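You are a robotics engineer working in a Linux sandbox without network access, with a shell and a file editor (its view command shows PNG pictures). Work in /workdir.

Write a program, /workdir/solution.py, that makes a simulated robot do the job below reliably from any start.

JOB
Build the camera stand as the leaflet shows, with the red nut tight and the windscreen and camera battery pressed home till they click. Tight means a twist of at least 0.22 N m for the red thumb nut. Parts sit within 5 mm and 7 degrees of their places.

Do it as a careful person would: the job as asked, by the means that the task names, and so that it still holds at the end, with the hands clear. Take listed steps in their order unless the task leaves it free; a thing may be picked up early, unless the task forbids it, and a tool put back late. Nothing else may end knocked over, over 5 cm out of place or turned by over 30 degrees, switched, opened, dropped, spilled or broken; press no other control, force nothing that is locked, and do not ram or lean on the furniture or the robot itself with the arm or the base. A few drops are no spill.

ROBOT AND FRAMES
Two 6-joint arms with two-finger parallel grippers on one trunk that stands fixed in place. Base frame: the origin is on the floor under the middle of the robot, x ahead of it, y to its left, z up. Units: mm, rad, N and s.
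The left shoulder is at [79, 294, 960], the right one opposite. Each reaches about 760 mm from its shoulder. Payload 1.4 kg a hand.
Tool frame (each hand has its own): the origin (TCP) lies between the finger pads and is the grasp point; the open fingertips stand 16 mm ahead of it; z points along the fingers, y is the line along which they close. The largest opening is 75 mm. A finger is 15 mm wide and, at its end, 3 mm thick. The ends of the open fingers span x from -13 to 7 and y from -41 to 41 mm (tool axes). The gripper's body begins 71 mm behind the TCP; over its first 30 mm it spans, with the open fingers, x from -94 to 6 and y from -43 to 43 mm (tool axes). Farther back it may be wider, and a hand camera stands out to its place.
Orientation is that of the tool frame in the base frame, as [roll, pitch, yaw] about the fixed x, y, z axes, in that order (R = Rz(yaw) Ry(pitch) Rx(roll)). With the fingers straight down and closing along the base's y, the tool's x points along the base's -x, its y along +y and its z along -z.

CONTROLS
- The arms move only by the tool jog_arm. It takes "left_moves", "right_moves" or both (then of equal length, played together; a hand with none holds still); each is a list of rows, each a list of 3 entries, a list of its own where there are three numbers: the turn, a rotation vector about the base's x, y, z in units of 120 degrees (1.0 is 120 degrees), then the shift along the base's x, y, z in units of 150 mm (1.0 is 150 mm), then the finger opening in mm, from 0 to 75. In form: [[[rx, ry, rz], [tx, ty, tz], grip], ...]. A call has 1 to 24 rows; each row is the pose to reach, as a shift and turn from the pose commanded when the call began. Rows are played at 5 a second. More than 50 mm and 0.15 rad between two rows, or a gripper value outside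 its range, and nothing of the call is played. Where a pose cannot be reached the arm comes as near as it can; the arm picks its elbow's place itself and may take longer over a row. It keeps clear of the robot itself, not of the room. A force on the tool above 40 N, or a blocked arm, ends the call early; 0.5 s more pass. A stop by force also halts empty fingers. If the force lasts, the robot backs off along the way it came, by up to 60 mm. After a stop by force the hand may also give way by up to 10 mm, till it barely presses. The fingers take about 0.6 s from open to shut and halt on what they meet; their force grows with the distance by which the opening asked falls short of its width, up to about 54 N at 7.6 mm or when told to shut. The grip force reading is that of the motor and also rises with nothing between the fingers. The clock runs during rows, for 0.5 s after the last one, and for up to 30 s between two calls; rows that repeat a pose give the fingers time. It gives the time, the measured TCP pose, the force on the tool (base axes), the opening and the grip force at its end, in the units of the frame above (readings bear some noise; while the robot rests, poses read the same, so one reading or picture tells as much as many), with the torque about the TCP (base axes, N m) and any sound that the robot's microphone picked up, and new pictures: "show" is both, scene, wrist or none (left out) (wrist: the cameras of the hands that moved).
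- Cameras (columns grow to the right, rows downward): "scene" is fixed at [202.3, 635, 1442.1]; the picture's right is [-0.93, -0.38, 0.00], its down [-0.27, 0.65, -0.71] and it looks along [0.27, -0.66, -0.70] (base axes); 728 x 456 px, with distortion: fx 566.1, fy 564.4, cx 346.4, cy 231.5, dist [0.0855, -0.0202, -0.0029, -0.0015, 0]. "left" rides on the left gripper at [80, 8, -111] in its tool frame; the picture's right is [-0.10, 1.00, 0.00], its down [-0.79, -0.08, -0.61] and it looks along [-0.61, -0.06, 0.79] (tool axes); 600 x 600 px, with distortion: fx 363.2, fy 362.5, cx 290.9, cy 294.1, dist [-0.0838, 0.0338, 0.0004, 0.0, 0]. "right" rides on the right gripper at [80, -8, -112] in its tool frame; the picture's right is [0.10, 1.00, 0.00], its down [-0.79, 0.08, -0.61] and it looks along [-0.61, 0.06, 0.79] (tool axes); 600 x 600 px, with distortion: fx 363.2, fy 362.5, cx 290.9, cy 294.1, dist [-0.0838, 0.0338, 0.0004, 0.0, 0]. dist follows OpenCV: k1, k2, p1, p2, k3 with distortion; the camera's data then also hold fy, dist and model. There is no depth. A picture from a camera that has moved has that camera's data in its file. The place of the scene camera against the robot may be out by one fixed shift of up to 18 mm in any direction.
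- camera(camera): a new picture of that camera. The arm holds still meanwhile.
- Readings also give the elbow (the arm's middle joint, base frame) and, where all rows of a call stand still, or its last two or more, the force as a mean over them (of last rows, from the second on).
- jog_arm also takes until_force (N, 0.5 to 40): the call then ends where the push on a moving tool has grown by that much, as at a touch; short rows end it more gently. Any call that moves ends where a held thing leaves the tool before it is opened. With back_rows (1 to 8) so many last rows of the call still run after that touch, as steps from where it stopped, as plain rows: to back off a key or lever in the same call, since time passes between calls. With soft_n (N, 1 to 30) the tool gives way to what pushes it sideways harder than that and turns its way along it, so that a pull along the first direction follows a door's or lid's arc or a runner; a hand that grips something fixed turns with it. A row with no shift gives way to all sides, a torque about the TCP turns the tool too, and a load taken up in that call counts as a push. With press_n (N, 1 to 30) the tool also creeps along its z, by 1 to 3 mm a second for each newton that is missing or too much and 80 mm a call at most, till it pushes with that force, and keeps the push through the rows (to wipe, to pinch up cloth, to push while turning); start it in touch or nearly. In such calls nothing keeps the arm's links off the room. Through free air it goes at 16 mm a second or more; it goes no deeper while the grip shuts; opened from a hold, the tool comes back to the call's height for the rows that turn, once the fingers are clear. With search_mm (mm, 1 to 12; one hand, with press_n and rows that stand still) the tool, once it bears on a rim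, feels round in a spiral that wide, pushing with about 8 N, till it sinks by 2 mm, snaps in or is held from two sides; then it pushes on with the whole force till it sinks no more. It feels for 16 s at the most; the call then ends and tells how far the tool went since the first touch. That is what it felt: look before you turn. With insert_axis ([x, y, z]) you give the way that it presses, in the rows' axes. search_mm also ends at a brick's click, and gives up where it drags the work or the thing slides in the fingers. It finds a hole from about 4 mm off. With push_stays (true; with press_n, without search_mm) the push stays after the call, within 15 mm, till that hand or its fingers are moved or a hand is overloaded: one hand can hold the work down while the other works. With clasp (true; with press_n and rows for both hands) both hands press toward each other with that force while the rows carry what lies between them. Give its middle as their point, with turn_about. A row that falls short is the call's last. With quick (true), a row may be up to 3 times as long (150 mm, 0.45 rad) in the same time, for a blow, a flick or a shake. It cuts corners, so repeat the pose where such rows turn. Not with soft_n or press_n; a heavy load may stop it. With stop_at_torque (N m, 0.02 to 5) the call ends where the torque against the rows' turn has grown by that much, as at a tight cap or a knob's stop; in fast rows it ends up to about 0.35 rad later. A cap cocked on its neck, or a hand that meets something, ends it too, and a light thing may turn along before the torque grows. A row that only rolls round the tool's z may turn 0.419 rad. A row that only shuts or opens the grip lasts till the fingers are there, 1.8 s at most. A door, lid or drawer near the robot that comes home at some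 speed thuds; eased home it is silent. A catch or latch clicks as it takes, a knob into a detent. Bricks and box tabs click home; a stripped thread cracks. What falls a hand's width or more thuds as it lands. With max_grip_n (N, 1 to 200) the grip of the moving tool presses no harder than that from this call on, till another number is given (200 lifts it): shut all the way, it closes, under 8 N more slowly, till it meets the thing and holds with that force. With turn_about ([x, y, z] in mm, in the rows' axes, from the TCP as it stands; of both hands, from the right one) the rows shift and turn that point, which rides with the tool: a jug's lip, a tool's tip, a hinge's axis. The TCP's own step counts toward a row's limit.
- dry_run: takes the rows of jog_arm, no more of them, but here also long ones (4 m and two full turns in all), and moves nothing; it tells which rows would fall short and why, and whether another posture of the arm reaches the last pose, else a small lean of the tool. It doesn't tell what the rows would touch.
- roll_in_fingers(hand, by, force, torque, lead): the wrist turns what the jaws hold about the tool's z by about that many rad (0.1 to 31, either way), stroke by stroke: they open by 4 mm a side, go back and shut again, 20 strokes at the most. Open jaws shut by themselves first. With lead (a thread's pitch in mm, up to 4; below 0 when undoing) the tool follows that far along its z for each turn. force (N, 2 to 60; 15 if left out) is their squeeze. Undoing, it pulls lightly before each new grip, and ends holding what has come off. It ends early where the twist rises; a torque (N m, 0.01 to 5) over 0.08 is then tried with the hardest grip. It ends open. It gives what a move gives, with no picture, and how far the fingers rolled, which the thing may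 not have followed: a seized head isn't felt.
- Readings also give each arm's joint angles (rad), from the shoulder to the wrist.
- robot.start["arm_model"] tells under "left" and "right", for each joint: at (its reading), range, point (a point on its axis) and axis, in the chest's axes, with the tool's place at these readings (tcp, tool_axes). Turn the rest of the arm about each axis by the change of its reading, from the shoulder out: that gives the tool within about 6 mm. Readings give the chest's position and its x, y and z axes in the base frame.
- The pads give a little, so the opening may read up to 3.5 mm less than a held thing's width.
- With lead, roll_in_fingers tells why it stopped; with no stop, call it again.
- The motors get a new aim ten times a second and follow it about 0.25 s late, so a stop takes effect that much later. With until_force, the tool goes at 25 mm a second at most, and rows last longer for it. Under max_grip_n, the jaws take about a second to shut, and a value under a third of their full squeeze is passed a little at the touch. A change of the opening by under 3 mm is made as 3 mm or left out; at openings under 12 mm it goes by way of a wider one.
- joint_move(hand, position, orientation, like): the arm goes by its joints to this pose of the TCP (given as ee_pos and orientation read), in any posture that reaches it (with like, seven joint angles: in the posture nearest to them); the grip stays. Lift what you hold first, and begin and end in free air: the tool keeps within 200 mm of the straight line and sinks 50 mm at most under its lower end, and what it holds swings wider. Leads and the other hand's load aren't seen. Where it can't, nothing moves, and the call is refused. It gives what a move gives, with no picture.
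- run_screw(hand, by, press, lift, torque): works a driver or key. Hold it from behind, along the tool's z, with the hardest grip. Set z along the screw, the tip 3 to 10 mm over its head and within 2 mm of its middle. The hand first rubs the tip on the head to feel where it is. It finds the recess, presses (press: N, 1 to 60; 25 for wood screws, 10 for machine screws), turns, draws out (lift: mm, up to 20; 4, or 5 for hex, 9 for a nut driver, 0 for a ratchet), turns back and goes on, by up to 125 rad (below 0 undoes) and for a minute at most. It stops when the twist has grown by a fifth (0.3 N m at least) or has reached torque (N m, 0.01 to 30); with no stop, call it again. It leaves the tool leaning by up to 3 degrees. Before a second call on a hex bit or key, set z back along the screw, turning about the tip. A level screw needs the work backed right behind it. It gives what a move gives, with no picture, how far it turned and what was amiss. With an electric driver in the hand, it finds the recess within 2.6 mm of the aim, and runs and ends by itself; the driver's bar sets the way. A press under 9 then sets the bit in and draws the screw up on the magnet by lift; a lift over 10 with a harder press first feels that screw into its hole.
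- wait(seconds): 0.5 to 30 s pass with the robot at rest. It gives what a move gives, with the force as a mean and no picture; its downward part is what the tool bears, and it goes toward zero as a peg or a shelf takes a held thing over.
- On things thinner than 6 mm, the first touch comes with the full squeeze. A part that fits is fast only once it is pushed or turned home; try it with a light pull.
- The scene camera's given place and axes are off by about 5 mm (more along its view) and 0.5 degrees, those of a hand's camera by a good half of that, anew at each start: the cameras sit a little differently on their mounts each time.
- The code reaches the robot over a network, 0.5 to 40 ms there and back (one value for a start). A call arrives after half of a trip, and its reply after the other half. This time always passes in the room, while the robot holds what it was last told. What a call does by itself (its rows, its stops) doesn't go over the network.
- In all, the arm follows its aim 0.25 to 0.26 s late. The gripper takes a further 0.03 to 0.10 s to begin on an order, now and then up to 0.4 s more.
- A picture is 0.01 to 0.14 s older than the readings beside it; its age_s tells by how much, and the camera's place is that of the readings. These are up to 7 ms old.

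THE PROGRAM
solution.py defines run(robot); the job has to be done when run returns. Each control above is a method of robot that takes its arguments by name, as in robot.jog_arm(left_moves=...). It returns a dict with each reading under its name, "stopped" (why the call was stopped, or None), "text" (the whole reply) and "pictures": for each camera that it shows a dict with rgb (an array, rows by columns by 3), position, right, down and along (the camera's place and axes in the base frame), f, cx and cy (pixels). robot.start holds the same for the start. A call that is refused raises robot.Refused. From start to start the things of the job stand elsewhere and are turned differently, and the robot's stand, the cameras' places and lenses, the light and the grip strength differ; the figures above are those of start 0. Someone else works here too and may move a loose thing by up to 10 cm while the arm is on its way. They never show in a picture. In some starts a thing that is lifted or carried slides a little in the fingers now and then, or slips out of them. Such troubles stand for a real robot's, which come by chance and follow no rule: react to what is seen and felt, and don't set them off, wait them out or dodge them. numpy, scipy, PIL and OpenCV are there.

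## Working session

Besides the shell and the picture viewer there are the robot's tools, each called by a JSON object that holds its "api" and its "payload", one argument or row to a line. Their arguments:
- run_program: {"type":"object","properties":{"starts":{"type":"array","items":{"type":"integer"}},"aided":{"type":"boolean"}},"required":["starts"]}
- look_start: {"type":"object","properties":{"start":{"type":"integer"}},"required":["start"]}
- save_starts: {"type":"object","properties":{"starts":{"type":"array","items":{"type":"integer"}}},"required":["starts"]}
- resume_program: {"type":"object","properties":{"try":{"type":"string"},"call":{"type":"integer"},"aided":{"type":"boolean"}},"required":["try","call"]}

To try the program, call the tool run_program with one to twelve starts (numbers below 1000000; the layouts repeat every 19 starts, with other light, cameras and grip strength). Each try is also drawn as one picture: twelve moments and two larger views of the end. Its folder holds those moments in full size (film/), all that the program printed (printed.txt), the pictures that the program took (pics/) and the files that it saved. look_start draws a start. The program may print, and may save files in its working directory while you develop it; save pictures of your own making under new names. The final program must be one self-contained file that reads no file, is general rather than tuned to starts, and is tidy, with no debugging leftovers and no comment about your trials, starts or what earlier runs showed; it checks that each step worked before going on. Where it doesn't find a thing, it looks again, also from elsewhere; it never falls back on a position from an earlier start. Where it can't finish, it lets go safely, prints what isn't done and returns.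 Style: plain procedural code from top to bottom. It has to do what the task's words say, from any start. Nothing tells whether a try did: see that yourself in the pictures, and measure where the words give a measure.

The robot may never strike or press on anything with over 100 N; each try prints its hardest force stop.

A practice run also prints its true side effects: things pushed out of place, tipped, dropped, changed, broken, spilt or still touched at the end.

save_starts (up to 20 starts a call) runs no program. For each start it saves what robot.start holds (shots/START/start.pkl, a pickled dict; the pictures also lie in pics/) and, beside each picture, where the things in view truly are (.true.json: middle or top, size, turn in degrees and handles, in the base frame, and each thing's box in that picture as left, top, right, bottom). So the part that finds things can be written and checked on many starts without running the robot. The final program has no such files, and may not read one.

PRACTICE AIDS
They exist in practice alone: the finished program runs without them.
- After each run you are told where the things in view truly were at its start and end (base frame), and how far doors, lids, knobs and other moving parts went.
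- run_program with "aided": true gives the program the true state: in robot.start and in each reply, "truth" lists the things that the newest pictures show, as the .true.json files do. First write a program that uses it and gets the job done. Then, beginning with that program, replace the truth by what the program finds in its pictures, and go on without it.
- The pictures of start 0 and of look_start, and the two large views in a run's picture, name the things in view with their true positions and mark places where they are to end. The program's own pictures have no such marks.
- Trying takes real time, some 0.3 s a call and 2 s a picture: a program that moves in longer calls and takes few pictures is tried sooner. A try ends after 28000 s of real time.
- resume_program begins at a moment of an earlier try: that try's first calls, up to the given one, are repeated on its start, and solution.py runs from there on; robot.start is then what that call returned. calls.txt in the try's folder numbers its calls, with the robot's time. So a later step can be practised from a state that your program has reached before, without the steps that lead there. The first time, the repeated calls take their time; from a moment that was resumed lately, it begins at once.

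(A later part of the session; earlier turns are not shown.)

```bash
cd /workdir && cat src/i_grasps.py
```

```text
# ---------------------------------------------------------------- choosing grasps

FINGERTIP, APPROACH, REGRASP, FREE_LIFT = 15.7, 45.0, 3.0, 30.0

# The least leeway in the joints (rad) and room (mm) for a grasp that is planned, and for one that is already made.
PLANNED, MADE = (0.07, 3.5), (0.02, 2.0)


def backed(T, length):
    return T @ frame((0, 0, -length))


def opened(width, by=15):
    return min(width + by, WIDEST)


def grasps_of(S):
    """The tool poses, in the part's frame, in which the fingers hold the part and touch it nowhere else."""
    if not hasattr(S, "grasps"):
        rows = []
        for point, axis, width, cost in S.grips:
            across = np.roll(axis, 1)
            middle = frame(point, np.c_[np.cross(axis, across), axis, across])
            shut, wide = gripper(width + 1), gripper(opened(width))
            for angle, flip, (beyond, extra) in product(range(0, 360, 15), (0, 180), ((13, 0), (8, 0.2), (3, 0.7))):
                T = backed(middle @ spin(Y, angle) @ spin(Z, flip), FINGERTIP - beyond)
                points = carry(inv(T), S.skin[::2])
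                passed = np.vstack([points, points + 20 * Z])
                if distance(shut, points).min() > 0 and distance(wide, passed).min() > 2.5:
                    rows.append((T, width, cost + extra))
        S.grasps = grasp_list(*zip(*rows))
    return S.grasps


def grasp_list(poses, widths, costs, limits=PLANNED):
    return SimpleNamespace(poses=np.array(poses), widths=np.array(widths, float), costs=np.array(costs, float),
                           limits=limits)


def tire_of(S, grasp):
    """Makes a grasp dearer each time that it is used, so that the hands never go round in circles."""
    grasps = grasps_of(S)
    grasps.costs += 1.5 * np.any([alike(grasps.poses, T @ grasp, 12, 10) for T in S.turns], 0)


def lowest(tools):
    return (tools[:, 2, :3] @ OUTERMOST.T).min(1) + tools[:, 2, 3]


def tool_costs(hand, tools, widths, lift, solids, by=15, limits=PLANNED):
    """What it costs to come to these tool poses from behind and to rise from them; inf where it cannot be done."""
    costs = np.full(len(tools), np.inf)
    i = np.flatnonzero((tools[:, 2, 2] < 0.5) & (lowest(tools) > TABLE_TOP))
    postures = [postures_for(hand, T) for T in (tools[i], backed(tools[i], APPROACH), raised(tools[i], lift))]
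    margin = np.min([leeway(q) for q in postures], 0)
    postures.append((2 * postures[0] + postures[1]) / 3)
    for width in set(widths[i[margin > limits[0]]]):
        k = np.flatnonzero((margin > limits[0]) & (widths[i] == width))
        if solids is None:
            free = room(spread_over(tools[i[k]], gripper(opened(width, by)).corners), [])
        else:
            free = np.min([clearance(hand, q[k], solids, opened(width, by)) for q in postures], 0)
        costs[i[k]] = np.where(free > limits[1], np.interp(margin[k], (0.07, 0.15, 0.3), (1.4, 0.45, 0))
                               + 0.2 * np.maximum(0, 7 - free), np.inf)
    for T in hand.shunned:
        costs += 2.5 * alike(tools, T, 60, 22)
    return costs + 0.6 * np.maximum(0, 0.2 + SIDE[hand.name] * tools[:, 1, 2])


def access(hand, S, grasps, pose, lift, solids=None, by=15):
    """What each grasp costs with the part at this pose, and the turn of the part that suits it best."""
    turns = np.array(S.turns)
    tools = (pose @ turns[:, None] @ grasps.poses).reshape(-1, 4, 4)
    costs = tool_costs(hand, tools, np.tile(grasps.widths, len(turns)), lift, solids, by, grasps.limits)
    costs = costs.reshape(len(turns), -1)
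    return costs.min(0), turns[costs.argmin(0)]


def is_due(job, name):
    """Whether all the parts that come before this one are in."""
    return job.done >= set(list(PARTS)[:list(PARTS).index(name)])


def seat_of(job, name):
    S = PARTS[name]
    return S.seat if S.base == "kit" else job.things[S.base].pose @ S.seat


def lift_for(job, name):
    """How far a part has to rise to be clear of its holder or its seat."""
    S, pose = PARTS[name], job.things[name].pose
    if S.holder and np.linalg.norm(carry(pose, S.middle)[:2] - S.holder[:2]) < 10 and abs(pose[2, 2]) > 0.9:
        return S.holder[3] + 18
    if is_due(job, name) and offset(S, pose, seat_of(job, name))[0] < S.depth + 5:
        return S.depth + 18
    return FREE_LIFT


def free_spots(job, name, count):
    """Level spots on the plate or the board that are far from all else, the best first."""
    left, reach = job.hands["left"], min(PARTS[name].radius, 50) + 6
    spots = level_grid(BOARD, 10, 0).reshape(-1, 3)
    spots[:, 2] = ground(spots)
    spots = spots[within(PLATE, spots, -reach) | (within(BOARD, spots, -reach) & ~within(PLATE, spots, reach))]
    free = room(spots[:, None] + np.outer([15, 60, 120, 170], Z), obstacles(job, left, (name,), False), 110, False)
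    out_of_the_way = np.linalg.norm(carry(kit_pose(left), spots)[:, :2] - (370, 0), axis=1)
    score, found = np.where(free > 0.6 * reach, free - 0.25 * out_of_the_way, -np.inf), []
    while len(found) < count and score.max() > -np.inf:
        found.append(spots[score.argmax()])
        score[np.linalg.norm(spots - found[-1], axis=1) < 440 / count] = -np.inf
    return found


def resting_poses(job, name, rests, count=4):
    """Poses in which the part lies on level ground at a free spot."""
    poses = [frame(spot) @ T @ rest for spot in free_spots(job, name, count) for rest in rests for T in about_z(12)]
    points = spread_over(np.reshape(poses, (-1, 4, 4)), PARTS[name].skin[::8])
    free = room(points, obstacles(job, job.hands["left"], (name,), False), floor=False)
    sunk = (ground(points, 3) - points[..., 2]).max(1)
    return [pose for pose, fits in zip(poses, (free > 10) & (sunk < 1)) if fits]


def meeting_poses(job, S):
    """Poses over the table in which a part might be passed from hand to hand."""
    chance, count = np.random.default_rng(0), 40000
    poses = np.tile(np.eye(4), (count, 1, 1))
    poses[:, :3, :3] = Rotation.random(count, chance).as_matrix()
    poses[:, :3, 3] = chance.uniform((-155, -240, 60), (-70, 240, 220), (count, 3))
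    poses[:, 1, 3] -= kit_pose(job.hands["left"])[1, 3]
    return poses @ frame(-S.middle)


def hand_gaps(giver, width, takers):
    """The gap between one gripper that holds a part and the other as it comes to each of these grasps."""
    gaps = np.zeros(len(takers.poses))
    for taker_width in set(takers.widths):
        k = takers.widths == taker_width
        poses = np.concatenate([inv(giver) @ backed(takers.poses[k], length) for length in (0, 20)])
        first, second = opened(width, 10), opened(taker_width, 12)
        both_ways = [room(spread_over(T, gripper_skin(one)[::3]), [(gripper(other), np.eye(4))], 25, False)
                     for T, one, other in ((poses, second, first), (inv(poses), first, second))]
        gaps[k] = np.reshape(both_ways, (4, -1)).min(0)
    return gaps


def varied(grasps, costs, count):
    """The cheapest grasps that are not much like each other."""
    costs, chosen = costs.copy(), []
    while len(chosen) < count and costs.min() < np.inf:
        chosen.append(costs.argmin())
        costs[alike(grasps.poses, grasps.poses[chosen[-1]], 7, 18)] = np.inf
    return chosen


def meeting_costs(hand, meetings, grasp):
    """What it costs a hand to hold a part with this grasp at each of the meeting poses."""
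    costs, way = np.full(len(meetings), np.inf), meetings[:, :3, :3] @ grasp[:3, 2]
    i = np.flatnonzero((way[:, 0] > -0.6) & (way[:, 1] * SIDE[hand.name] < 0.3) & (way[:, 2] < 0.5))
    tools = meetings[i] @ grasp
    margin = leeway(postures_for(hand, tools))
    i, tools, margin = i[margin > 0.08], tools[margin > 0.08], margin[margin > 0.08]
    margin = np.minimum(margin, leeway(postures_for(hand, backed(tools, APPROACH))))
    costs[i] = np.where((margin > 0.08) & (lowest(tools) > 20), 3 * np.maximum(0, 0.3 - margin), np.inf)
    return costs


def handovers(job, S, giver, held, chosen, grasps, values):
    """Ways to pass a part on from the chosen grasps, each a cost, both grasps and the meeting pose."""
    taker = job.hands[OTHER[giver.name]]
    turns = S.turns[::max(1, len(S.turns) // 4)]
    good = varied(grasps, values + grasps.costs, 100 // len(turns))
    if not good or not chosen:
        return []
    takers = grasp_list([T @ grasps.poses[k] for k in good for T in turns], np.repeat(grasps.widths[good], len(turns)),
                        np.repeat((values + grasps.costs)[good], len(turns)))
    meetings, ways = meeting_poses(job, S), []
    taking = np.array([meeting_costs(taker, meetings, T) for T in takers.poses])
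    for k in chosen:
        giving = meeting_costs(giver, meetings, held.poses[k]) + 0.002 * meetings[:, 2, 3]
        i = np.flatnonzero(giving < np.inf)
        gaps = hand_gaps(held.poses[k], held.widths[k], takers)
        crowding = np.where(gaps > 5, 0.1 * np.maximum(0, 20 - gaps), np.inf)
        costs = taking[:, i] + giving[i] + (takers.costs + crowding)[:, None]
        ways += [(costs[j, m] + REGRASP, k, takers.poses[j], takers.widths[j], meetings[i[m]])
                 for j, m in np.argwhere(costs < min(costs.min(initial=99) + 1.5, 99))]
    return sorted(ways, key=lambda way: way[0])


def seating_costs(job, name, grasps):
    S = PARTS[name]
    return {hand.name: access(hand, S, grasps, raised(seat_of(job, name), S.slack), S.depth + 20 - S.slack,
                              obstacles(job, hand, (name,), False), 8) for hand in job.hands.values()}


def with_regrasp(job, name, grasps, values, wanted):
    """What finishing costs from each grasp if the part may first be set down or handed over once more."""
    S, better = PARTS[name], {side: costs.copy() for side, costs in values.items()}
    for pose in resting_poses(job, name, S.rests[:S.firm]):
        costs = {side: access(hand, S, grasps, pose, FREE_LIFT)[0] for side, hand in job.hands.items()}
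        onward = min((costs[side] + grasps.costs + values[side]).min() for side in HANDS) + REGRASP
        better = {side: np.minimum(better[side], costs[side] + onward) for side in HANDS}
    for side, hand in job.hands.items():
        chosen = varied(grasps, wanted[side], 60)
        for cost, k, *_ in handovers(job, S, hand, grasps, chosen, grasps, values[OTHER[side]]):
            better[side][k] = min(better[side][k], cost)
    return better


def slants(tools):
    """Changes to tool poses that a part lying free forgives, each with its cost: leans, swings, a shallow grip."""
    upward = tools[:, 2, :3]
    steps = [(np.tile(np.r_[0, 0, 0, np.radians(lean), 0, 0], (len(tools), 1)), 2) for lean in (6, -6)]
    steps += [(np.c_[0 * upward, np.radians(swing) * upward], 2 + abs(swing) / 10) for swing in (10, -10, 20, -20)]
    rise = np.clip(ground(tools[:, :3, 3], 45) + 1.3 - lowest(tools), 0, 5.5)
    steps += [(np.c_[upward * rise[:, None], 0 * upward], 3)]
    for step, cost in steps:
        changes = np.tile(np.eye(4), (len(tools), 1, 1))
        changes[:, :3, 3], changes[:, :3, :3] = step[:, :3], Rotation.from_rotvec(step[:, 3:]).as_matrix()
        yield changes, cost


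def picking_costs(job, name, hand, grasps):
    """For each grasp: what picking the part up costs, its turn for that, and a slant that helps the hand to reach."""
    b, solids, lift = job.things[name], obstacles(job, hand, (name,), False), lift_for(job, name)
    turns = np.array(b.shape.turns)
    tools, widths = (b.pose @ turns[:, None] @ grasps.poses).reshape(-1, 4, 4), np.tile(grasps.widths, len(turns))
    costs, changes = tool_costs(hand, tools, widths, lift, solids), np.tile(np.eye(4), (len(tools), 1, 1))
    for change, extra in slants(tools) if lift == FREE_LIFT else ():
        i = np.flatnonzero(costs == np.inf)
        costs[i], changes[i] = tool_costs(hand, tools[i] @ change[i], widths[i], lift, solids) + extra, change[i]
    costs = costs.reshape(len(turns), -1)
    best = costs.argmin(0)
    return costs.min(0) + grasps.costs, turns[best], changes.reshape(len(turns), -1, 4, 4)[best, np.arange(len(best))]


def choose_pick(job, name):
    """The hand, the grasp, its width and the slant with which to pick a part up; None if no hand can."""
    b, S = job.things[name], PARTS[name]
    grasps = grasps_of(S)
    if S.round and abs(b.pose[2, 2]) < 0.9:
        b.pose = b.pose @ spin(Z, np.degrees(np.arctan2(b.pose[2, 1], b.pose[2, 0])))
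    picks = {side: picking_costs(job, name, hand, grasps) for side, hand in job.hands.items()}
    first = {side: picks[side][0] for side in HANDS}
    if min(costs.min() for costs in first.values()) == np.inf:
        return None
    values = {side: costs for side, (costs, _) in seating_costs(job, name, grasps).items()}
    for regrasps in range(3):
        totals = {side: first[side] + np.minimum(values[side], 5 * REGRASP) for side in HANDS}
        side = min(HANDS, key=lambda side: totals[side].min())
        k = totals[side].argmin()
        if totals[side][k] < REGRASP * (regrasps + 1.5) or regrasps == 2:
            break
        values = with_regrasp(job, name, grasps, values,
                              {side: np.minimum(first[side], grasps.costs + 20) for side in HANDS})
    b.pose = b.pose @ picks[side][1][k]
    return job.hands[side], grasps.poses[k], grasps.widths[k], picks[side][2][k]


def pinches(S, pose, count):
    """Random tool poses whose fingers close within 45 degrees of one of a part's grips; their widths and angles."""
    chance = np.random.default_rng(0)
    grips = [(carry(pose @ T, point), (pose @ T)[:3, :3] @ axis, width)
             for T in S.turns for point, axis, width, _ in S.grips]
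    chosen = chance.integers(len(grips), size=count)
    points, axes, widths = (np.array(column, float)[chosen] for column in zip(*grips))
    tools = np.tile(np.eye(4), (count, 1, 1))
    tools[:, :3, :3] = Rotation.random(count, chance).as_matrix()
    tools[:, :3, 3] = (points + np.cross(axes, chance.normal(size=(count, 3)) * 6)
                       - tools[:, :3, 2] * chance.uniform(3, 13, (count, 1)))
    angles = np.degrees(np.arccos(np.minimum(np.abs((axes * tools[:, :3, 1]).sum(1)), 1)))
    keep = (angles < 45) & (tools[:, 2, 2] < -0.3)
    return tools[keep], widths[keep], angles[keep]


def choose_pinch(job, name):
    """A hand, a grasp and a width that are too crude to build with, but will do to lift a part."""
    b = job.things[name]
    tools, widths, angles = pinches(b.shape, b.pose, 400000)
    costs = np.array([tool_costs(hand, tools, widths, FREE_LIFT, None) for hand in job.hands.values()]) + angles / 20
    order = np.argwhere(costs < np.inf)[np.argsort(costs[costs < np.inf])]
    solids = {side: obstacles(job, hand, (name,), False) for side, hand in job.hands.items()}
    for side, k in ((HANDS[h], k) for h, k in order):
        points = carry(inv(tools[k]) @ b.pose, b.shape.skin)
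        held = points[(np.abs(points[:, 0]) < 5) & (points[:, 2] < FINGERTIP - 2.5) & (points[:, 2] > -10), 1]
        if (len(held) > 3 and np.ptp(held) > widths[k] - 1 and abs(held.min() + held.max()) < 8
                and distance(gripper(opened(widths[k])), np.vstack([points, points + 20 * Z])).min() > 2
                and tool_costs(job.hands[side], tools[[k]], widths[[k]], FREE_LIFT, solids[side])[0] < np.inf):
            return job.hands[side], inv(b.pose) @ tools[k], widths[k]
    raise Trouble(f"no hand can get at the {name}")
```

```bash
cd /workdir && cat dev.py mk.py aside.py drop.py; cat lg
```

```text
# ======== practice only ========
import pickle, time, traceback, os, base64, sys
np.set_printoptions(precision=1, suppress=True, linewidth=220)
LOGF = open("log.txt", "w", buffering=1)
DEV = SimpleNamespace(calls=0, time=0, job=None, n=0, depth=0, views=[], last=None)
def say(*a): print(f"[{DEV.calls} {DEV.time:.0f}s]" + " " * DEV.depth, *a, file=LOGF)
def short(s): return "(%.1f %.1f %.1f|%.1f %.1f %.1f)" % (*s[:3], *np.degrees(s[3:6]))
class Spy:
    def __init__(s, robot): s.r = robot; s.start = robot.start; s.Refused = robot.Refused
    def __getattr__(s, k):
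        f = getattr(s.r, k)
        def g(**kw):
            r = f(**kw); DEV.calls += 1; DEV.time = r.get("time", DEV.time); DEV.last = r
            if k != "camera":
                extra = [l for l in r["text"].split("\n") if not l.startswith(("left_", "right_", "chest", "time", "left joints", "right joints"))]
                opts = {a: b for a, b in kw.items() if not a.endswith("_moves")}
                h = "left" if "left_moves" in kw or kw.get("hand") == "left" else "right"
                if extra or r["stopped"]:
                    say("   >", k, h, opts, "F", r.get(h + "_wrist_force"), "T", r.get(h + "_wrist_torque"), "w", r.get(h + "_width"), r.get(h + "_gripper_force"), "|", extra)
            return r
        return g
def traced(name, tell):
    f = globals()[name]
    def g(*a, **k):
        say(name, tell(*a, **k)); DEV.depth += 0
        try: return f(*a, **k)
        finally: DEV.depth -= 1
    globals()[name] = g
def tilt_of(T): return "p%s tilt%.0f az%.0f" % (T[:3, 3], np.degrees(np.arccos(-T[2, 2])), np.degrees(np.arctan2(T[1, 2], T[0, 2])))
traced("take", lambda job, hand, name, grasp, width, slant=np.eye(4), excess=3: f"{name} {hand.name} w{width}{' PINCH' * (excess > 3)} slant{np.degrees(rotvec(slant)).round()}{slant[2, 3]:.0f} {tilt_of(place_of(job, job.things[name]) @ grasp)} grasp {grasp[:3, 3]} {grasp[:3, 2]}")
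traced("put_in", lambda job, name: f"{name} {tilt_of(seat_of(job, name) @ inv(job.things[name].pose))}")
traced("set_down", lambda job, hand, pose: f"{pose[:3, 3]}")
traced("hand_over", lambda job, giver, grasp, width, meeting: f"{tilt_of(meeting @ inv(job.things[giver.load].pose))}")
traced("let_go", lambda job, hand: f"F {hand.force} slack {short(apart(hand.read, hand.aim))}")
_play = play
PLAYS = open("plays.pkl", "wb")
def play(job, hand, poses, *a, **k):
    try: return _play(job, hand, poses, *a, **k)
    finally:
        pickle.dump(dict(call=DEV.calls, hand=hand.name, aim=hand.aim, last=poses[-1], read=hand.read, force=hand.force, torque=hand.torque, load=hand.load, width=hand.width,
                         joints=DEV.last.get(hand.name + "_joint angles"), still=len(poses) > 1 and np.allclose(poses[-1], poses[-2])), PLAYS); PLAYS.flush()
_view = view
def view(picture, hand):
    V = _view(picture, hand); V.raw = picture["rgb"]; V.pic = {k: v for k, v in picture.items() if k != "rgb"}
    return V
def draw(V, items, centre, half, px=260):
    c = pixels(V, np.array(centre, float)); hw = half * 363 / np.linalg.norm(lens_pose(V)[:3, 3] - centre); sc = px / (2 * hw)
    up = pixels(V, np.array(centre, float) + Z) - c; a = np.degrees(np.arctan2(up[0], -up[1]))
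    A = cv2.getRotationMatrix2D((float(c[0]), float(c[1])), a, sc); A[:, 2] += px / 2 - c
    im = cv2.warpAffine((255 * (V.raw[:, :, ::-1] / 255.) ** 0.7).astype(np.uint8), A, (px, px), flags=cv2.INTER_CUBIC)
    for S, T in items:
        i = edges_in_sight(V, S, T, [(o.shape, body_pose(V, o), 1) for o in V.robot])[::2]
        for u in pixels(V, carry(T, S.P[i])) @ A[:, :2].T + A[:, 2]: cv2.circle(im, (int(u[0] * 8), int(u[1] * 8)), 4, (255, 0, 255), -1, cv2.LINE_AA, 3)
    return im
def keep_view(V, job, tag):
    DEV.n += 1
    things = {n: (b.hand, b.pose, place_of(job, b)) for n, b in job.things.items() if n in PARTS}
    pickle.dump(dict(pic=dict(V.pic, rgb=cv2.imencode(".png", V.raw)[1]), hand=V.hand, tool=V.tool, mount=V.mount, doubt=V.doubt, things=things, white=V.white, tag=tag,
                     robot=[(o.hand, o.pose, [(p["low"], p["high"]) for p in o.shape.pieces]) for o in V.robot]), open("v%03d.pkl" % DEV.n, "wb"))
_observe = observe
def observe(job, hands, spreads):
    before = [tool_pose(h) for h in hands]
    views, bodies = _observe(job, hands, spreads)
    ims = []
    for V in views:
        keep_view(V, job, list(spreads))
        poses = [(b.shape, next(W.tool for W in views if W.hand == b.hand) @ b.pose if b.hand else b.pose) for b in bodies.values()][::-1]
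        S, T = poses[0]
        ims.append(draw(V, poses, carry(T, S.middle) if len(views) == 1 else (T[:3, 3] * 2 + carry(T, S.middle)) / 3, min(S.radius + 15, 60)))
    cv2.imwrite("o%03d.jpg" % DEV.n, np.hstack(ims))
    say(f"o{DEV.n:03d}", " ".join(f"{V.hand[0]} kit{V.share:.2f} {short(apart(T, V.tool))}" for V, T in zip(views, before)), " ".join(f"{n} {b.share:.2f}/{b.seen} {short(b.went)}" for n, b in bodies.items()))
    return views, bodies
_misfit = misfit
def misfit(job, hands, name, height):
    pose, step = _misfit(job, hands, name, height); say("misfit", height, short(step), "F", hands[0].force); return pose, step
_home_in = home_in
def home_in(job, hand, pose, tip, **k):
    c = DEV.calls; _home_in(job, hand, pose, tip, **k); say("home_in", DEV.calls - c, short(apart(tool_pose(hand) @ frame(tip), pose @ frame(tip))))
_sink = sink
def sink(job, hand, home):
    c = DEV.calls; r = _sink(job, hand, home); say("sink", DEV.calls - c, "reached %.1f" % r, short(apart(home, tool_pose(hand))), "F", hand.force); return r
_leaning = leaning
def leaning(hand, pose, tip, force):
    if force: say("  lean", force, "tip", carry(tool_pose(hand), tip), "F", hand.force)
    return _leaning(hand, pose, tip, force)
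_twist_on = twist_on
def twist_on(hand):
    t = _twist_on(hand); say("  twist %.2f w %.1f" % (t, hand.width)); return t
traced("press_home", lambda job, name: name)
traced("hunt", lambda job, name, views=(): name)
traced("put_aside", lambda job, hand: hand.load)
_adopt = adopt
def adopt(job, name, found):
    _adopt(job, name, found); b = found[0]; say("  adopt", name, carry(b.pose, b.shape.middle), "up", b.pose[2, :3], "%.2f %.2f %d" % (b.share, b.match, b.seen), [round(float(b.score)) for b in found[:3]])
_look_at = look_at
def look_at(job, points, *a):
    V = _look_at(job, points, *a); keep_view(V, job, "look_at"); say("  look_at v%03d" % DEV.n, V.hand, points.mean(0), "kit %.2f" % V.share); return V
def attempt(job, step, *arguments):
    try:
        step(job, *arguments); return True
    except (Trouble, job.robot.Refused, ValueError, LookupError, cv2.error) as trouble:
        say("TROUBLE", *[f"{f.name}:{f.lineno}" for f in traceback.extract_tb(sys.exc_info()[2]) if f.name != "g"][1:], repr(trouble)); print(f"[{DEV.calls}] {trouble}"[:110]); return False
_hollow_match = hollow_match; DEV.hollow = []
def hollow_match(V, S, pose, others):
    h = _hollow_match(V, S, pose, others); DEV.hollow.append(round(float(h), 1)); return h
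_make_sure = make_sure
def make_sure(job, name):
    b = job.things[name]; r = [round(float(s)) for s, _ in b.rivals]; T = b.pose; c = DEV.calls; _make_sure(job, name); say("make_sure", name, r, DEV.hollow, "calls", DEV.calls - c, "changed", differ(b.shape, T, b.pose, 6, 25))
traced("shake", lambda job, hand, tip, radius: f"{radius} slack {short(apart(hand.read, hand.aim))} F {hand.force}")
def snapshot(job, tag):
    state = dict(hands=job.hands, things={n: {k: v for k, v in vars(b).items() if k != "shape"} for n, b in job.things.items() if n in PARTS}, calls=DEV.calls, n=DEV.n,
                 more={k: v for k, v in vars(job).items() if k not in ("robot", "hands", "things", "views")})
    pickle.dump(state, open(f"state_{tag}.pkl", "wb")); say("STATE", tag, DEV.calls)
_mount = mount
def mount(job, name, tries):
    snapshot(job, name + (str(tries) if tries else "")); _mount(job, name, tries + RESUMED.pop(name, 0))
    say("DONE", name, "offset %.1f mm %.1f deg" % offset(PARTS[name], job.things[name].pose, seat_of(job, name)))
    if name == STOP_AFTER: raise SystemExit
RESUMED = {}
_search = search
def search(job, name, views, hints=()):
    if not DEV.views: DEV.views = list(views)
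    return _search(job, name, views, hints)
_survey = survey
def survey(job):
    DEV.job = job
    if STATE is None:
        DEV.views = []; _survey(job); views = DEV.views
        for V in views: keep_view(V, job, "survey")
        say("survey", " ".join("%.2f" % V.share for V in views), "missing", [n for n in PARTS if n not in job.things])
        return views
    st = pickle.loads(base64.b64decode(STATE))
    job.hands = st["hands"]; job.things = {n: SimpleNamespace(shape=PARTS[n], **d) for n, d in st["things"].items()}; vars(job).update(st["more"]); DEV.calls = st["calls"]; DEV.n = st["n"]
    if FROM[-1].isdigit(): RESUMED[FROM[:-1]] = int(FROM[-1])
_run = run
def run(robot):
    t = time.time()
    try: _run(Spy(robot)); snapshot(DEV.job, 'end')
    except SystemExit: snapshot(DEV.job, 'end')
    except Exception:
        say(*[f"{f.name}:{f.lineno}" for f in traceback.extract_tb(sys.exc_info()[2])], repr(sys.exc_info()[1])); print(repr(sys.exc_info()[1]))
        if DEV.job: snapshot(DEV.job, "end")
    say("END real %.0f s" % (time.time() - t))
STATE, FROM, STOP_AFTER = None, None, None
"""python mk.py [stop=NAME] [from=RUN:NAME] [add=file]  -> solution.py (practice build) and lib.py"""
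import sys,glob,base64,pickle
o=dict(a.split('=') for a in sys.argv[1:])
src=''.join(open(f).read() for f in sorted(glob.glob('src/*.py')));open('lib.py','w').write(src)
if 'final' in o: open('solution.py','w').write(src);sys.exit()
s=src+open('dev.py').read()
if 'stop' in o: s+=f'STOP_AFTER={o["stop"]!r}\n'
if 'from' in o:
    run,name=o['from'].split(':');f=glob.glob(f'runs/{run}*/state_{name}.pkl')[0];d=open(f,'rb').read()
    s+=f'STATE={base64.b64encode(d)!r}\nFROM={name!r}\n';print('resume',f.split('/')[1],'call',pickle.loads(d)['calls'])
if 'add' in o: s+=open(o['add']).read()
open('solution.py','w').write(s);compile(s,'solution.py','exec')

# practice test: each loose part is put aside after its first pick
_pick_up4, ASIDE = pick_up, {"lamp", "windscreen", "arm", "nut", "camera", "battery"}
def pick_up(job, name):
    _pick_up4(job, name)
    b = job.things[name]
    if name in ASIDE and b.hand:
        ASIDE.discard(name); hand = job.hands[b.hand]
        if name in ("lamp", "camera"): b.pose = swung(b.pose)[3 if name == "lamp" else 20]
        put_aside(job, hand)
        P = carry(b.pose, b.shape.skin); say("ASIDE", name, "height %.1f" % (P[:, 2] - ground(P)).min()); hunt(job, name)

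# practice test of the recovery: the fingers are opened on purpose while some parts are carried
_play2 = play
DROP = SimpleNamespace(names=None, rng=None)
def play(job, hand, poses, *a, **k):
    if DROP.names is None:
        DROP.rng = np.random.default_rng(int(abs(job.robot.start["left_ee_pos"][0] * 1000 + job.robot.start["right_ee_pos"][1] * 77 + job.robot.start["pictures"]["left"]["rgb"].sum()) % 1e9))
        DROP.names = set(DROP.rng.choice(list(PARTS), 3, replace=False, p=np.array([1, 2, 2, 1, 2, 1, 1, 1, 1]) / 12)); say("TEST DROPS", DROP.names)
    if hand.load in DROP.names and len(poses) > 7 and sys._getframe(1).f_code.co_name == "travel":
        DROP.names.discard(hand.load); n = int(DROP.rng.integers(1, max(2, len(poses) * 2 // 3)))
        _play2(job, hand, poses[:n], *a, **k)
        name = hand.load; say("TEST DROP", name, carry(place_of(job, job.things[name]), PARTS[name].middle))
        hand.grip = min(75, hand.width + 30); _play2(job, hand, [poses[n - 1]] * 4); hand.grip = 0
        return _play2(job, hand, [poses[n - 1]] * 4, *a, **k) or _play2(job, hand, poses[n:], *a, **k)
    return _play2(job, hand, poses, *a, **k)
#!/bin/bash
# lg RUN [pattern] : short log
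for d in /workdir/runs/$1*/; do echo "== $(basename $d)"; grep -E "${2:-TROUBLE|DONE|END|hunt|hand_over|set_down|put_aside|shake|press_home|Error|heard}" $d/log.txt | cut -c1-${W:-170}; done
```

```bash
cd /workdir && cat src/f_motion.py src/e_hands.py
```

```text
# ---------------------------------------------------------------- free room

SHELF = solid([box(-200, 163, -600, 600, 600, 872), box(-200, 135, -420, 420, 600, 925)])
LINK_RADIUS = 48.0


def place_of(job, b):
    return tool_pose(job.hands[b.hand]) @ b.pose if b.hand else b.pose


def arm_solids(hand, q=None, opening=None, bare=False):
    """The gripper and the links of an arm, each with its pose in the kit frame."""
    T, joints = forward(hand.name, posture(hand) if q is None else q)
    back = inv(kit_pose(hand))
    links = solid([limb(a, b, LINK_RADIUS - 6) for a, b in zip(joints[0], joints[0, 1:])])
    return [(gripper(hand.width if opening is None else opening, bare), back @ T[0]), (links, back)]


def obstacles(job, hand, skip=(), other_arm=True):
    found = [(S, np.eye(4)) for S in (*FIXTURES, LEAFLET, TRAY)] + [(SHELF, inv(kit_pose(hand)))]
    found += [(b.shape, place_of(job, b)) for name, b in job.things.items()
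              if name not in skip and b.hand != hand.name]
    return found + (arm_solids(job.hands[OTHER[hand.name]]) if other_arm else [])


def room(points, solids, cap=30.0, floor=True):
    """For each set of points, their least distance from the solids; the ground counts as a little farther."""
    flat = points.reshape(-1, 3)
    least = np.minimum(flat[:, 2] - ground(flat, 3) + 2.5, cap) if floor else np.full(len(flat), cap)
    x, y, z = np.ascontiguousarray(flat.T)
    for S, pose in solids:
        corners = carry(pose, S.corners)
        low, high = corners.min(0) - cap, corners.max(0) + cap
        near = np.flatnonzero((x > low[0]) & (x < high[0]) & (y > low[1]) & (y < high[1])
                              & (z > low[2]) & (z < high[2]))
        if len(near):
            least[near] = np.minimum(least[near], distance(S, carry(inv(pose), flat[near])))
    return least.reshape(points.shape[:-1]).min(-1)


def spread_over(poses, points):
    return points @ poses[:, :3, :3].transpose(0, 2, 1) + poses[:, None, :3, 3]


def clearance(hand, q, solids, opening, load=None):
    """How near the arm comes to the solids in each posture."""
    T, joints = forward(hand.name, q)
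    back = inv(kit_pose(hand))
    links = np.concatenate([np.linspace(joints[:, k], joints[:, k + 1], n, axis=1)[:, skip:]
                            for k, n, skip in ((0, 6, 3), (1, 7, 1), (2, 3, 1), (3, 2, 1))], 1)
    fingers = np.vstack([points + side * opening / 2 * Y for side, points in FINGER_SKIN.items()])
    least = np.minimum(room(spread_over(back @ T, fingers), solids),
                       room(spread_over(back @ T, PALM_SKIN), solids, 34) - 4)
    if load is not None:
        least = np.minimum(least, room(spread_over(back @ T, load), solids))
    return np.minimum(least, room(carry(back, links), solids, 30 + LINK_RADIUS) - LINK_RADIUS)


def load_skin(job, hand):
    b = job.things.get(hand.load)
    return None if b is None else carry(b.pose, b.shape.skin[::3])


# ---------------------------------------------------------------- moving

def absorb(job, reply):
    for hand in job.hands.values():
        take_reading(hand, reply)
    job.heard += reply["text"].lower()


def play(job, hand, poses, may_stop=False, **options):
    """Sends the tool through poses, given as they are read. Tells whether it was stopped on the way."""
    poses = [T for a, b in zip([hand.aim, *poses], poses) for T in steps_to(a, apart(a, b), 45, 0.14)]
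    for k in range(0, len(poses), 24):
        steps = [apart(hand.aim, T) for T in poses[k:k + 24]]
        rows = [[(s[3:] / np.radians(120)).tolist(), (s[:3] / 150).tolist(), float(hand.grip)] for s in steps]
        reply = job.robot.jog_arm(**{hand.name + "_moves": rows}, **options)
        absorb(job, reply)
        aim, short = poses[k:k + 24][-1], "out of reach" in reply["text"]
        bumped, hand.leans = "leant on" in reply["text"] and not hand.leans, "leant on" in reply["text"]
        hand.aim = hand.read if reply["stopped"] or short and size(apart(hand.read, aim))[0] > 6 else aim
        if hand.load and hand.grip == 0 and lost_load(hand, reply):
            name, hand.load = hand.load, None
            forget(job, name)
            raise Trouble(f"the {name} slipped out of the {hand.name} hand")
        if reply["stopped"]:
            if may_stop:
                return True
            raise Trouble(f"the {hand.name} arm was stopped: {reply['stopped']}")
        if bumped or short and size(apart(hand.read, aim))[0] > (6 if "other arm" in reply["text"] else 20):
            raise Trouble(f"the {hand.name} arm does not get through")
    return False


def forget(job, name):
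    """Strikes a part from those whose places are known, and notes where to look for it first."""
    job.lost[name] = place_of(job, job.things.pop(name))


def lost_load(hand, reply):
    return hand.width < min(2, hand.held_width / 3) or "left the" in str(reply["stopped"])


def steps_to(start, step, length, angle=0.1):
    count = int(max(size(step)[0] / length, np.linalg.norm(step[3:]) / angle)) + 1
    return [shove(start, step * k / count) for k in range(1, count + 1)]


def reading_at(hand, pose):
    q = postures_for(hand, pose)
    if leeway(q)[0] < -0.06:
        raise Trouble(f"a pose is out of the {hand.name} arm's reach")
    return readings_for(hand, q)[0]


def glide(job, hand, pose, length=12.0, hold=1, **options):
    """Moves the tool in a straight line by as much as it is away from the pose."""
    poses = steps_to(hand.aim, apart(hand.read, reading_at(hand, pose)), length)
    return play(job, hand, poses + poses[-1:] * hold, **options)


def withdraw(job, hand, pose, length):
    """Glides to a pose or, at the end of its reach, as far toward it as the arm goes."""
    if leeway(postures_for(hand, pose))[0] > -0.05:
        glide(job, hand, pose, length)
    else:
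        shift = kit_pose(hand)[:3, :3] @ apart(tool_pose(hand), pose)[:3]
        play(job, hand, steps_to(hand.aim, np.r_[shift, 0, 0, 0], length))


def home_in(job, hand, pose, tip):
    """Brings a point that rides with the tool onto its place against the joints' friction, each time from above."""
    goal, lever = reading_at(hand, pose), frame(tip)
    for gain in (0.9, 0.6, 0.5):
        error = apart(hand.read @ lever, goal @ lever)
        if np.linalg.norm(error[:2]) < 0.7 and abs(error[2]) < 2 and size(error)[1] < 1:
            return
        aim = shove(hand.aim @ lever, gain * error) @ inv(lever)
        play(job, hand, steps_to(hand.aim, apart(hand.aim, raised(aim, 12)), 8)
             + [raised(aim, height) for height in (12, 9, 6, 4, 2.5, 1.5, 0.7, 0)])


def twists(hand, q, tip):
    """For each posture, the joints' torques (N mm) that one newton downward at the tip calls for."""
    q = np.atleast_2d(q)[:, None] + 1e-4 * np.eye(7, 6, -1)
    heights = (forward(hand.name, q.reshape(-1, 6))[0][:, 2] @ np.r_[tip, 1]).reshape(-1, 7)
    return (heights[:, :1] - heights[:, 1:]) / 1e-4


def leaning(hand, pose, tip, force):
    """The command that makes the soft joints press straight down at the tip while the tool is read at this pose."""
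    q = backward(hand.name, pose)
    return forward(hand.name, q + force * twists(hand, q, tip) / STIFFNESS)[0][0]


def set_grip(job, hand, opening, **options):
    hand.grip = opening
    play(job, hand, [hand.aim] * 2, **options)


def between(hand, postures):
    """Closely spaced postures along straight lines in the joints, and how far along each one is."""
    q = [postures[0][None]]
    for a, b in zip(postures, postures[1:]):
        q.append(np.linspace(a, b, int(np.abs((b - a) * [650, 600, 450, 260, 220, 130]).max() / 14) + 2)[1:])
    q = np.vstack(q)
    T = forward(hand.name, q)[0]
    shifts = np.linalg.norm(np.diff(T[:, :3, 3], axis=0), axis=1)
    turns = np.linalg.norm(np.diff(T[:, :3, :3], axis=0), axis=(1, 2)) / np.sqrt(2)
    return q, np.r_[0, np.cumsum(np.maximum(shifts, 300 * turns) + 1e-6)]


def detours(hand, start, goal):
    """Lists of postures to pass through, the plainest first."""
    def lifted(q, height):
        up = backward(hand.name, raised(forward(hand.name, q)[0][0], height))
        return up[0] if leeway(up)[0] > 0.03 else q - [0, height / 450, 0, 0, 0, 0]

    yield []
    heights = (0, 40, 90, 160, 240)
    for a, b in sorted(((a, b) for a in heights for b in heights), key=sum)[1:]:
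        yield [lifted(start, a), lifted(goal, b)]
    chance = np.random.default_rng(0)
    for _ in range(120):
        middle = (start + goal) / 2 + chance.normal(size=6) * [0.4, 0.3, 0.3, 0.4, 0.4, 0.4] - [0, 0.45, 0, 0, 0, 0]
        yield [lifted(start, chance.choice(heights[:3])), middle, lifted(goal, chance.choice(heights[:3]))]


def travel(job, hand, pose, opening=None):
    """Takes the hand to a pose along a way that keeps clear of all that is known, slowly where it is close."""
    start, goal = posture(hand), postures_for(hand, pose)[0]
    solids, load = obstacles(job, hand), load_skin(job, hand)
    opening = hand.grip if opening is None else opening
    wide, best = max(hand.width, opening), None
    for through in detours(hand, start, goal):
        if through and leeway(np.array(through)).min() < min(0, leeway(start[None])[0] - 0.01):
            continue
        q, along = between(hand, [start, *through, goal])
        free = clearance(hand, q, solids, wide, load)
        needed = np.minimum(20, np.minimum(free[0] - 1 + 0.2 * along, free[-1] - 1 + 0.2 * (along[-1] - along)))
        spare = (free - needed).min()
        if (free > np.minimum(needed - 8, 7)).all() and (best is None or spare > best[0]):
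            best = spare, q, along, free
        if spare >= 0:
            break
    if best is None:
        hand.shunned += [pose] * 2
        raise Trouble(f"no free way for the {hand.name} arm")
    _, q, along, free = best
    marks = [0.0]
    while marks[-1] < along[-1]:
        near, gone, to_go = free[np.abs(along - marks[-1]) < 40].min(), marks[-1], along[-1] - marks[-1]
        marks.append(gone + min(np.clip(1.3 * near, 10, 36), 12 + 0.6 * gone, 6 + 0.5 * to_go))
    poses = readings_for(hand, np.array([np.interp(marks[1:], along, angles) for angles in q.T]).T)
    slack = apart(hand.read, hand.aim)
    hand.grip = opening
    play(job, hand, [shove(T, slack * max(0, 0.8 - 0.2 * k)) for k, T in enumerate([*poses, *[poses[-1]] * 2])])
    hand.aim = shove(hand.aim, 0.3 * apart(hand.aim, hand.read))


def park(job, hand):
    """Takes the hand up and out to its own side."""
    rest = inv(kit_pose(hand)) @ frame((290, 420 * SIDE[hand.name], 1010)) @ spin(Y, 180)
    if size(apart(tool_pose(hand), rest))[0] > 30:
        travel(job, hand, rest)


# ---------------------------------------------------------------- where the hands truly are

# An arm's errors: offsets of its joints, their sag, the kit's place against the arm, and the joints' play.
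OFFSETS, SAG, STAND, PLAY = slice(0, 6), slice(6, 12), slice(12, 18), slice(18, 24)
USUAL_ERRORS = np.r_[np.zeros(6), np.radians([0, 0.55, 0.15, 0.45, 0, 0]), np.zeros(12)]
ERROR_SIZES = np.r_[np.radians([1, 1.2, 1.2, 2.5, 2.5, 2.5]), np.radians([0.01, 0.3, 0.3, 0.4, 0.3, 0.1]),
                    12, 12, 7, np.radians([0.3, 0.3, 2]), np.radians([0.05, 0.08, 0.08, 0.15, 0.15, 0.15])]
BACKLASH = np.radians(0.09)
PICTURE_ERROR = np.diag(np.r_[0.25, 0.25, 0.25, np.radians([0.05, 0.05, 0.05])] ** 2)


def new_hand(name, reading):
    hand = SimpleNamespace(name=name, errors=USUAL_ERRORS, doubt=np.diag(ERROR_SIZES ** 2), kit=None, mount=None,
                           mount_share=-1, white=None, grip=WIDEST, load=None, held_width=0, leans=False, shunned=[])
    take_reading(hand, reading)
    hand.aim, hand.q_seen = hand.read, hand.q
    return hand


def take_reading(hand, reading):
    hand.read = frame(reading[hand.name + "_ee_pos"],
                      Rotation.from_euler("xyz", reading[hand.name + "_orientation"]).as_matrix())
    hand.q = backward(hand.name, hand.read)[0]
    hand.width = max(reading[hand.name + "_width"], 0)
    hand.force = np.array(reading.get(hand.name + "_mean force", reading[hand.name + "_wrist_force"]))
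    hand.torque = np.array(reading[hand.name + "_wrist_torque"])


def play_left(hand, q):
    """The share of the joints' play, as last seen, that still holds at these angles."""
    return np.exp(-np.abs(q - hand.q_seen) / 0.25)


def joint_errors(hand, q, errors):
    T, joints = forward(hand.name, q)
    lever = (T @ [-40, 0, -110, 1])[:, None, :3] - joints[:, [0, 0, 1, 2, 3, 3]]
    left = np.cross(Z, unit(joints[:, 0] - [60, 300 * SIDE[hand.name], 960]))
    axes = np.stack([0 * left, left, left, left, np.cross(left, unit(joints[:, 3] - joints[:, 2])), T[:, :3, 2]], 1)
    moments = (np.cross(Z, lever) * axes).sum(2) / [1, 400, 300, 150, 100, 10]
    return errors[..., OFFSETS] + errors[..., SAG] * moments + errors[..., PLAY] * play_left(hand, q)


def kit_pose(hand):
    """The kit frame in the base frame, as this arm finds it."""
    return nudge(hand.kit, hand.errors[STAND])


def posture(hand):
    return hand.q + joint_errors(hand, hand.q, hand.errors)[0]


def tool_pose(hand):
    return inv(kit_pose(hand)) @ forward(hand.name, posture(hand))[0][0]


def postures_for(hand, poses):
    return backward(hand.name, kit_pose(hand) @ poses)


def readings_for(hand, q):
    """The poses that are read when the arm truly has these postures."""
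    first = q - joint_errors(hand, q, hand.errors)
    return forward(hand.name, q - joint_errors(hand, first, hand.errors))[0]


def expect(hand, V):
    """Gives a new view the pose that the arm's known errors lead one to expect, and its doubt."""
    keep = np.ones(24)
    keep[PLAY] = play_left(hand, hand.q)
    hand.errors, hand.q_seen = hand.errors * keep, hand.q
    hand.doubt = hand.doubt * np.outer(keep, keep) + np.diag((1 - keep ** 2) * ERROR_SIZES ** 2)
    trials = hand.errors + 1e-3 * np.diag(ERROR_SIZES)
    q = np.tile(hand.q, (24, 1))
    poses = forward(hand.name, q + joint_errors(hand, q, trials))[0]
    V.tool, V.mount = tool_pose(hand), hand.mount
    slopes = np.array([gap(V.tool, inv(nudge(hand.kit, e[STAND])) @ T) for e, T in zip(trials, poses)]).T
    slopes /= 1e-3 * ERROR_SIZES
    V.doubt = slopes @ hand.doubt @ slopes.T + np.outer(slopes[:, 0], slopes[:, 0]) * BACKLASH ** 2 + PICTURE_ERROR
    V.gain = hand.doubt @ slopes.T @ inv(V.doubt)


def learn(hand, V):
    """Takes what a fitted view shows into the arm's errors."""
    hand.errors = hand.errors + V.gain @ V.went
    hand.doubt = hand.doubt - V.gain @ (V.doubt - V.left) @ V.gain.T
    V.doubt = V.left


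def fit_mount(hand, V):
    """Finds where the camera sits on its hand from the outlines of the fingers, unless that is known better."""
    V = copy(V)
    V.tool, V.mount = inv(hand.read) @ V.given, np.eye(4)
    V.doubt = np.diag([3, 3, 5] + [0.004] * 3) ** 2
    fingers = [body(shape(f[:2]), frame(side * hand.width / 2 * Y)) for side, f in FINGERS.items()]
    for b in fingers:
        b.shape.sharp[:] = False
        b.shape.N1[b.shape.P[:, 2] < -45] = b.shape.N2[b.shape.P[:, 2] < -45] = 0
    for shift in sorted(product((0, -3, 3, -6, 6), (0, -3, 3, -6, 6), (0, -7, 7, -14, 14)), key=np.linalg.norm):
        trial = copy(V)
        settle([trial], fingers, (4, 3, 2, 2, 1.5, 1, 1, 0.7, 0.7), start=np.r_[shift, 0, 0, 0])
        share = np.mean([b.share for b in fingers])
        if share > hand.mount_share + 0.02:
            hand.mount, hand.mount_share = trial.tool, share
```

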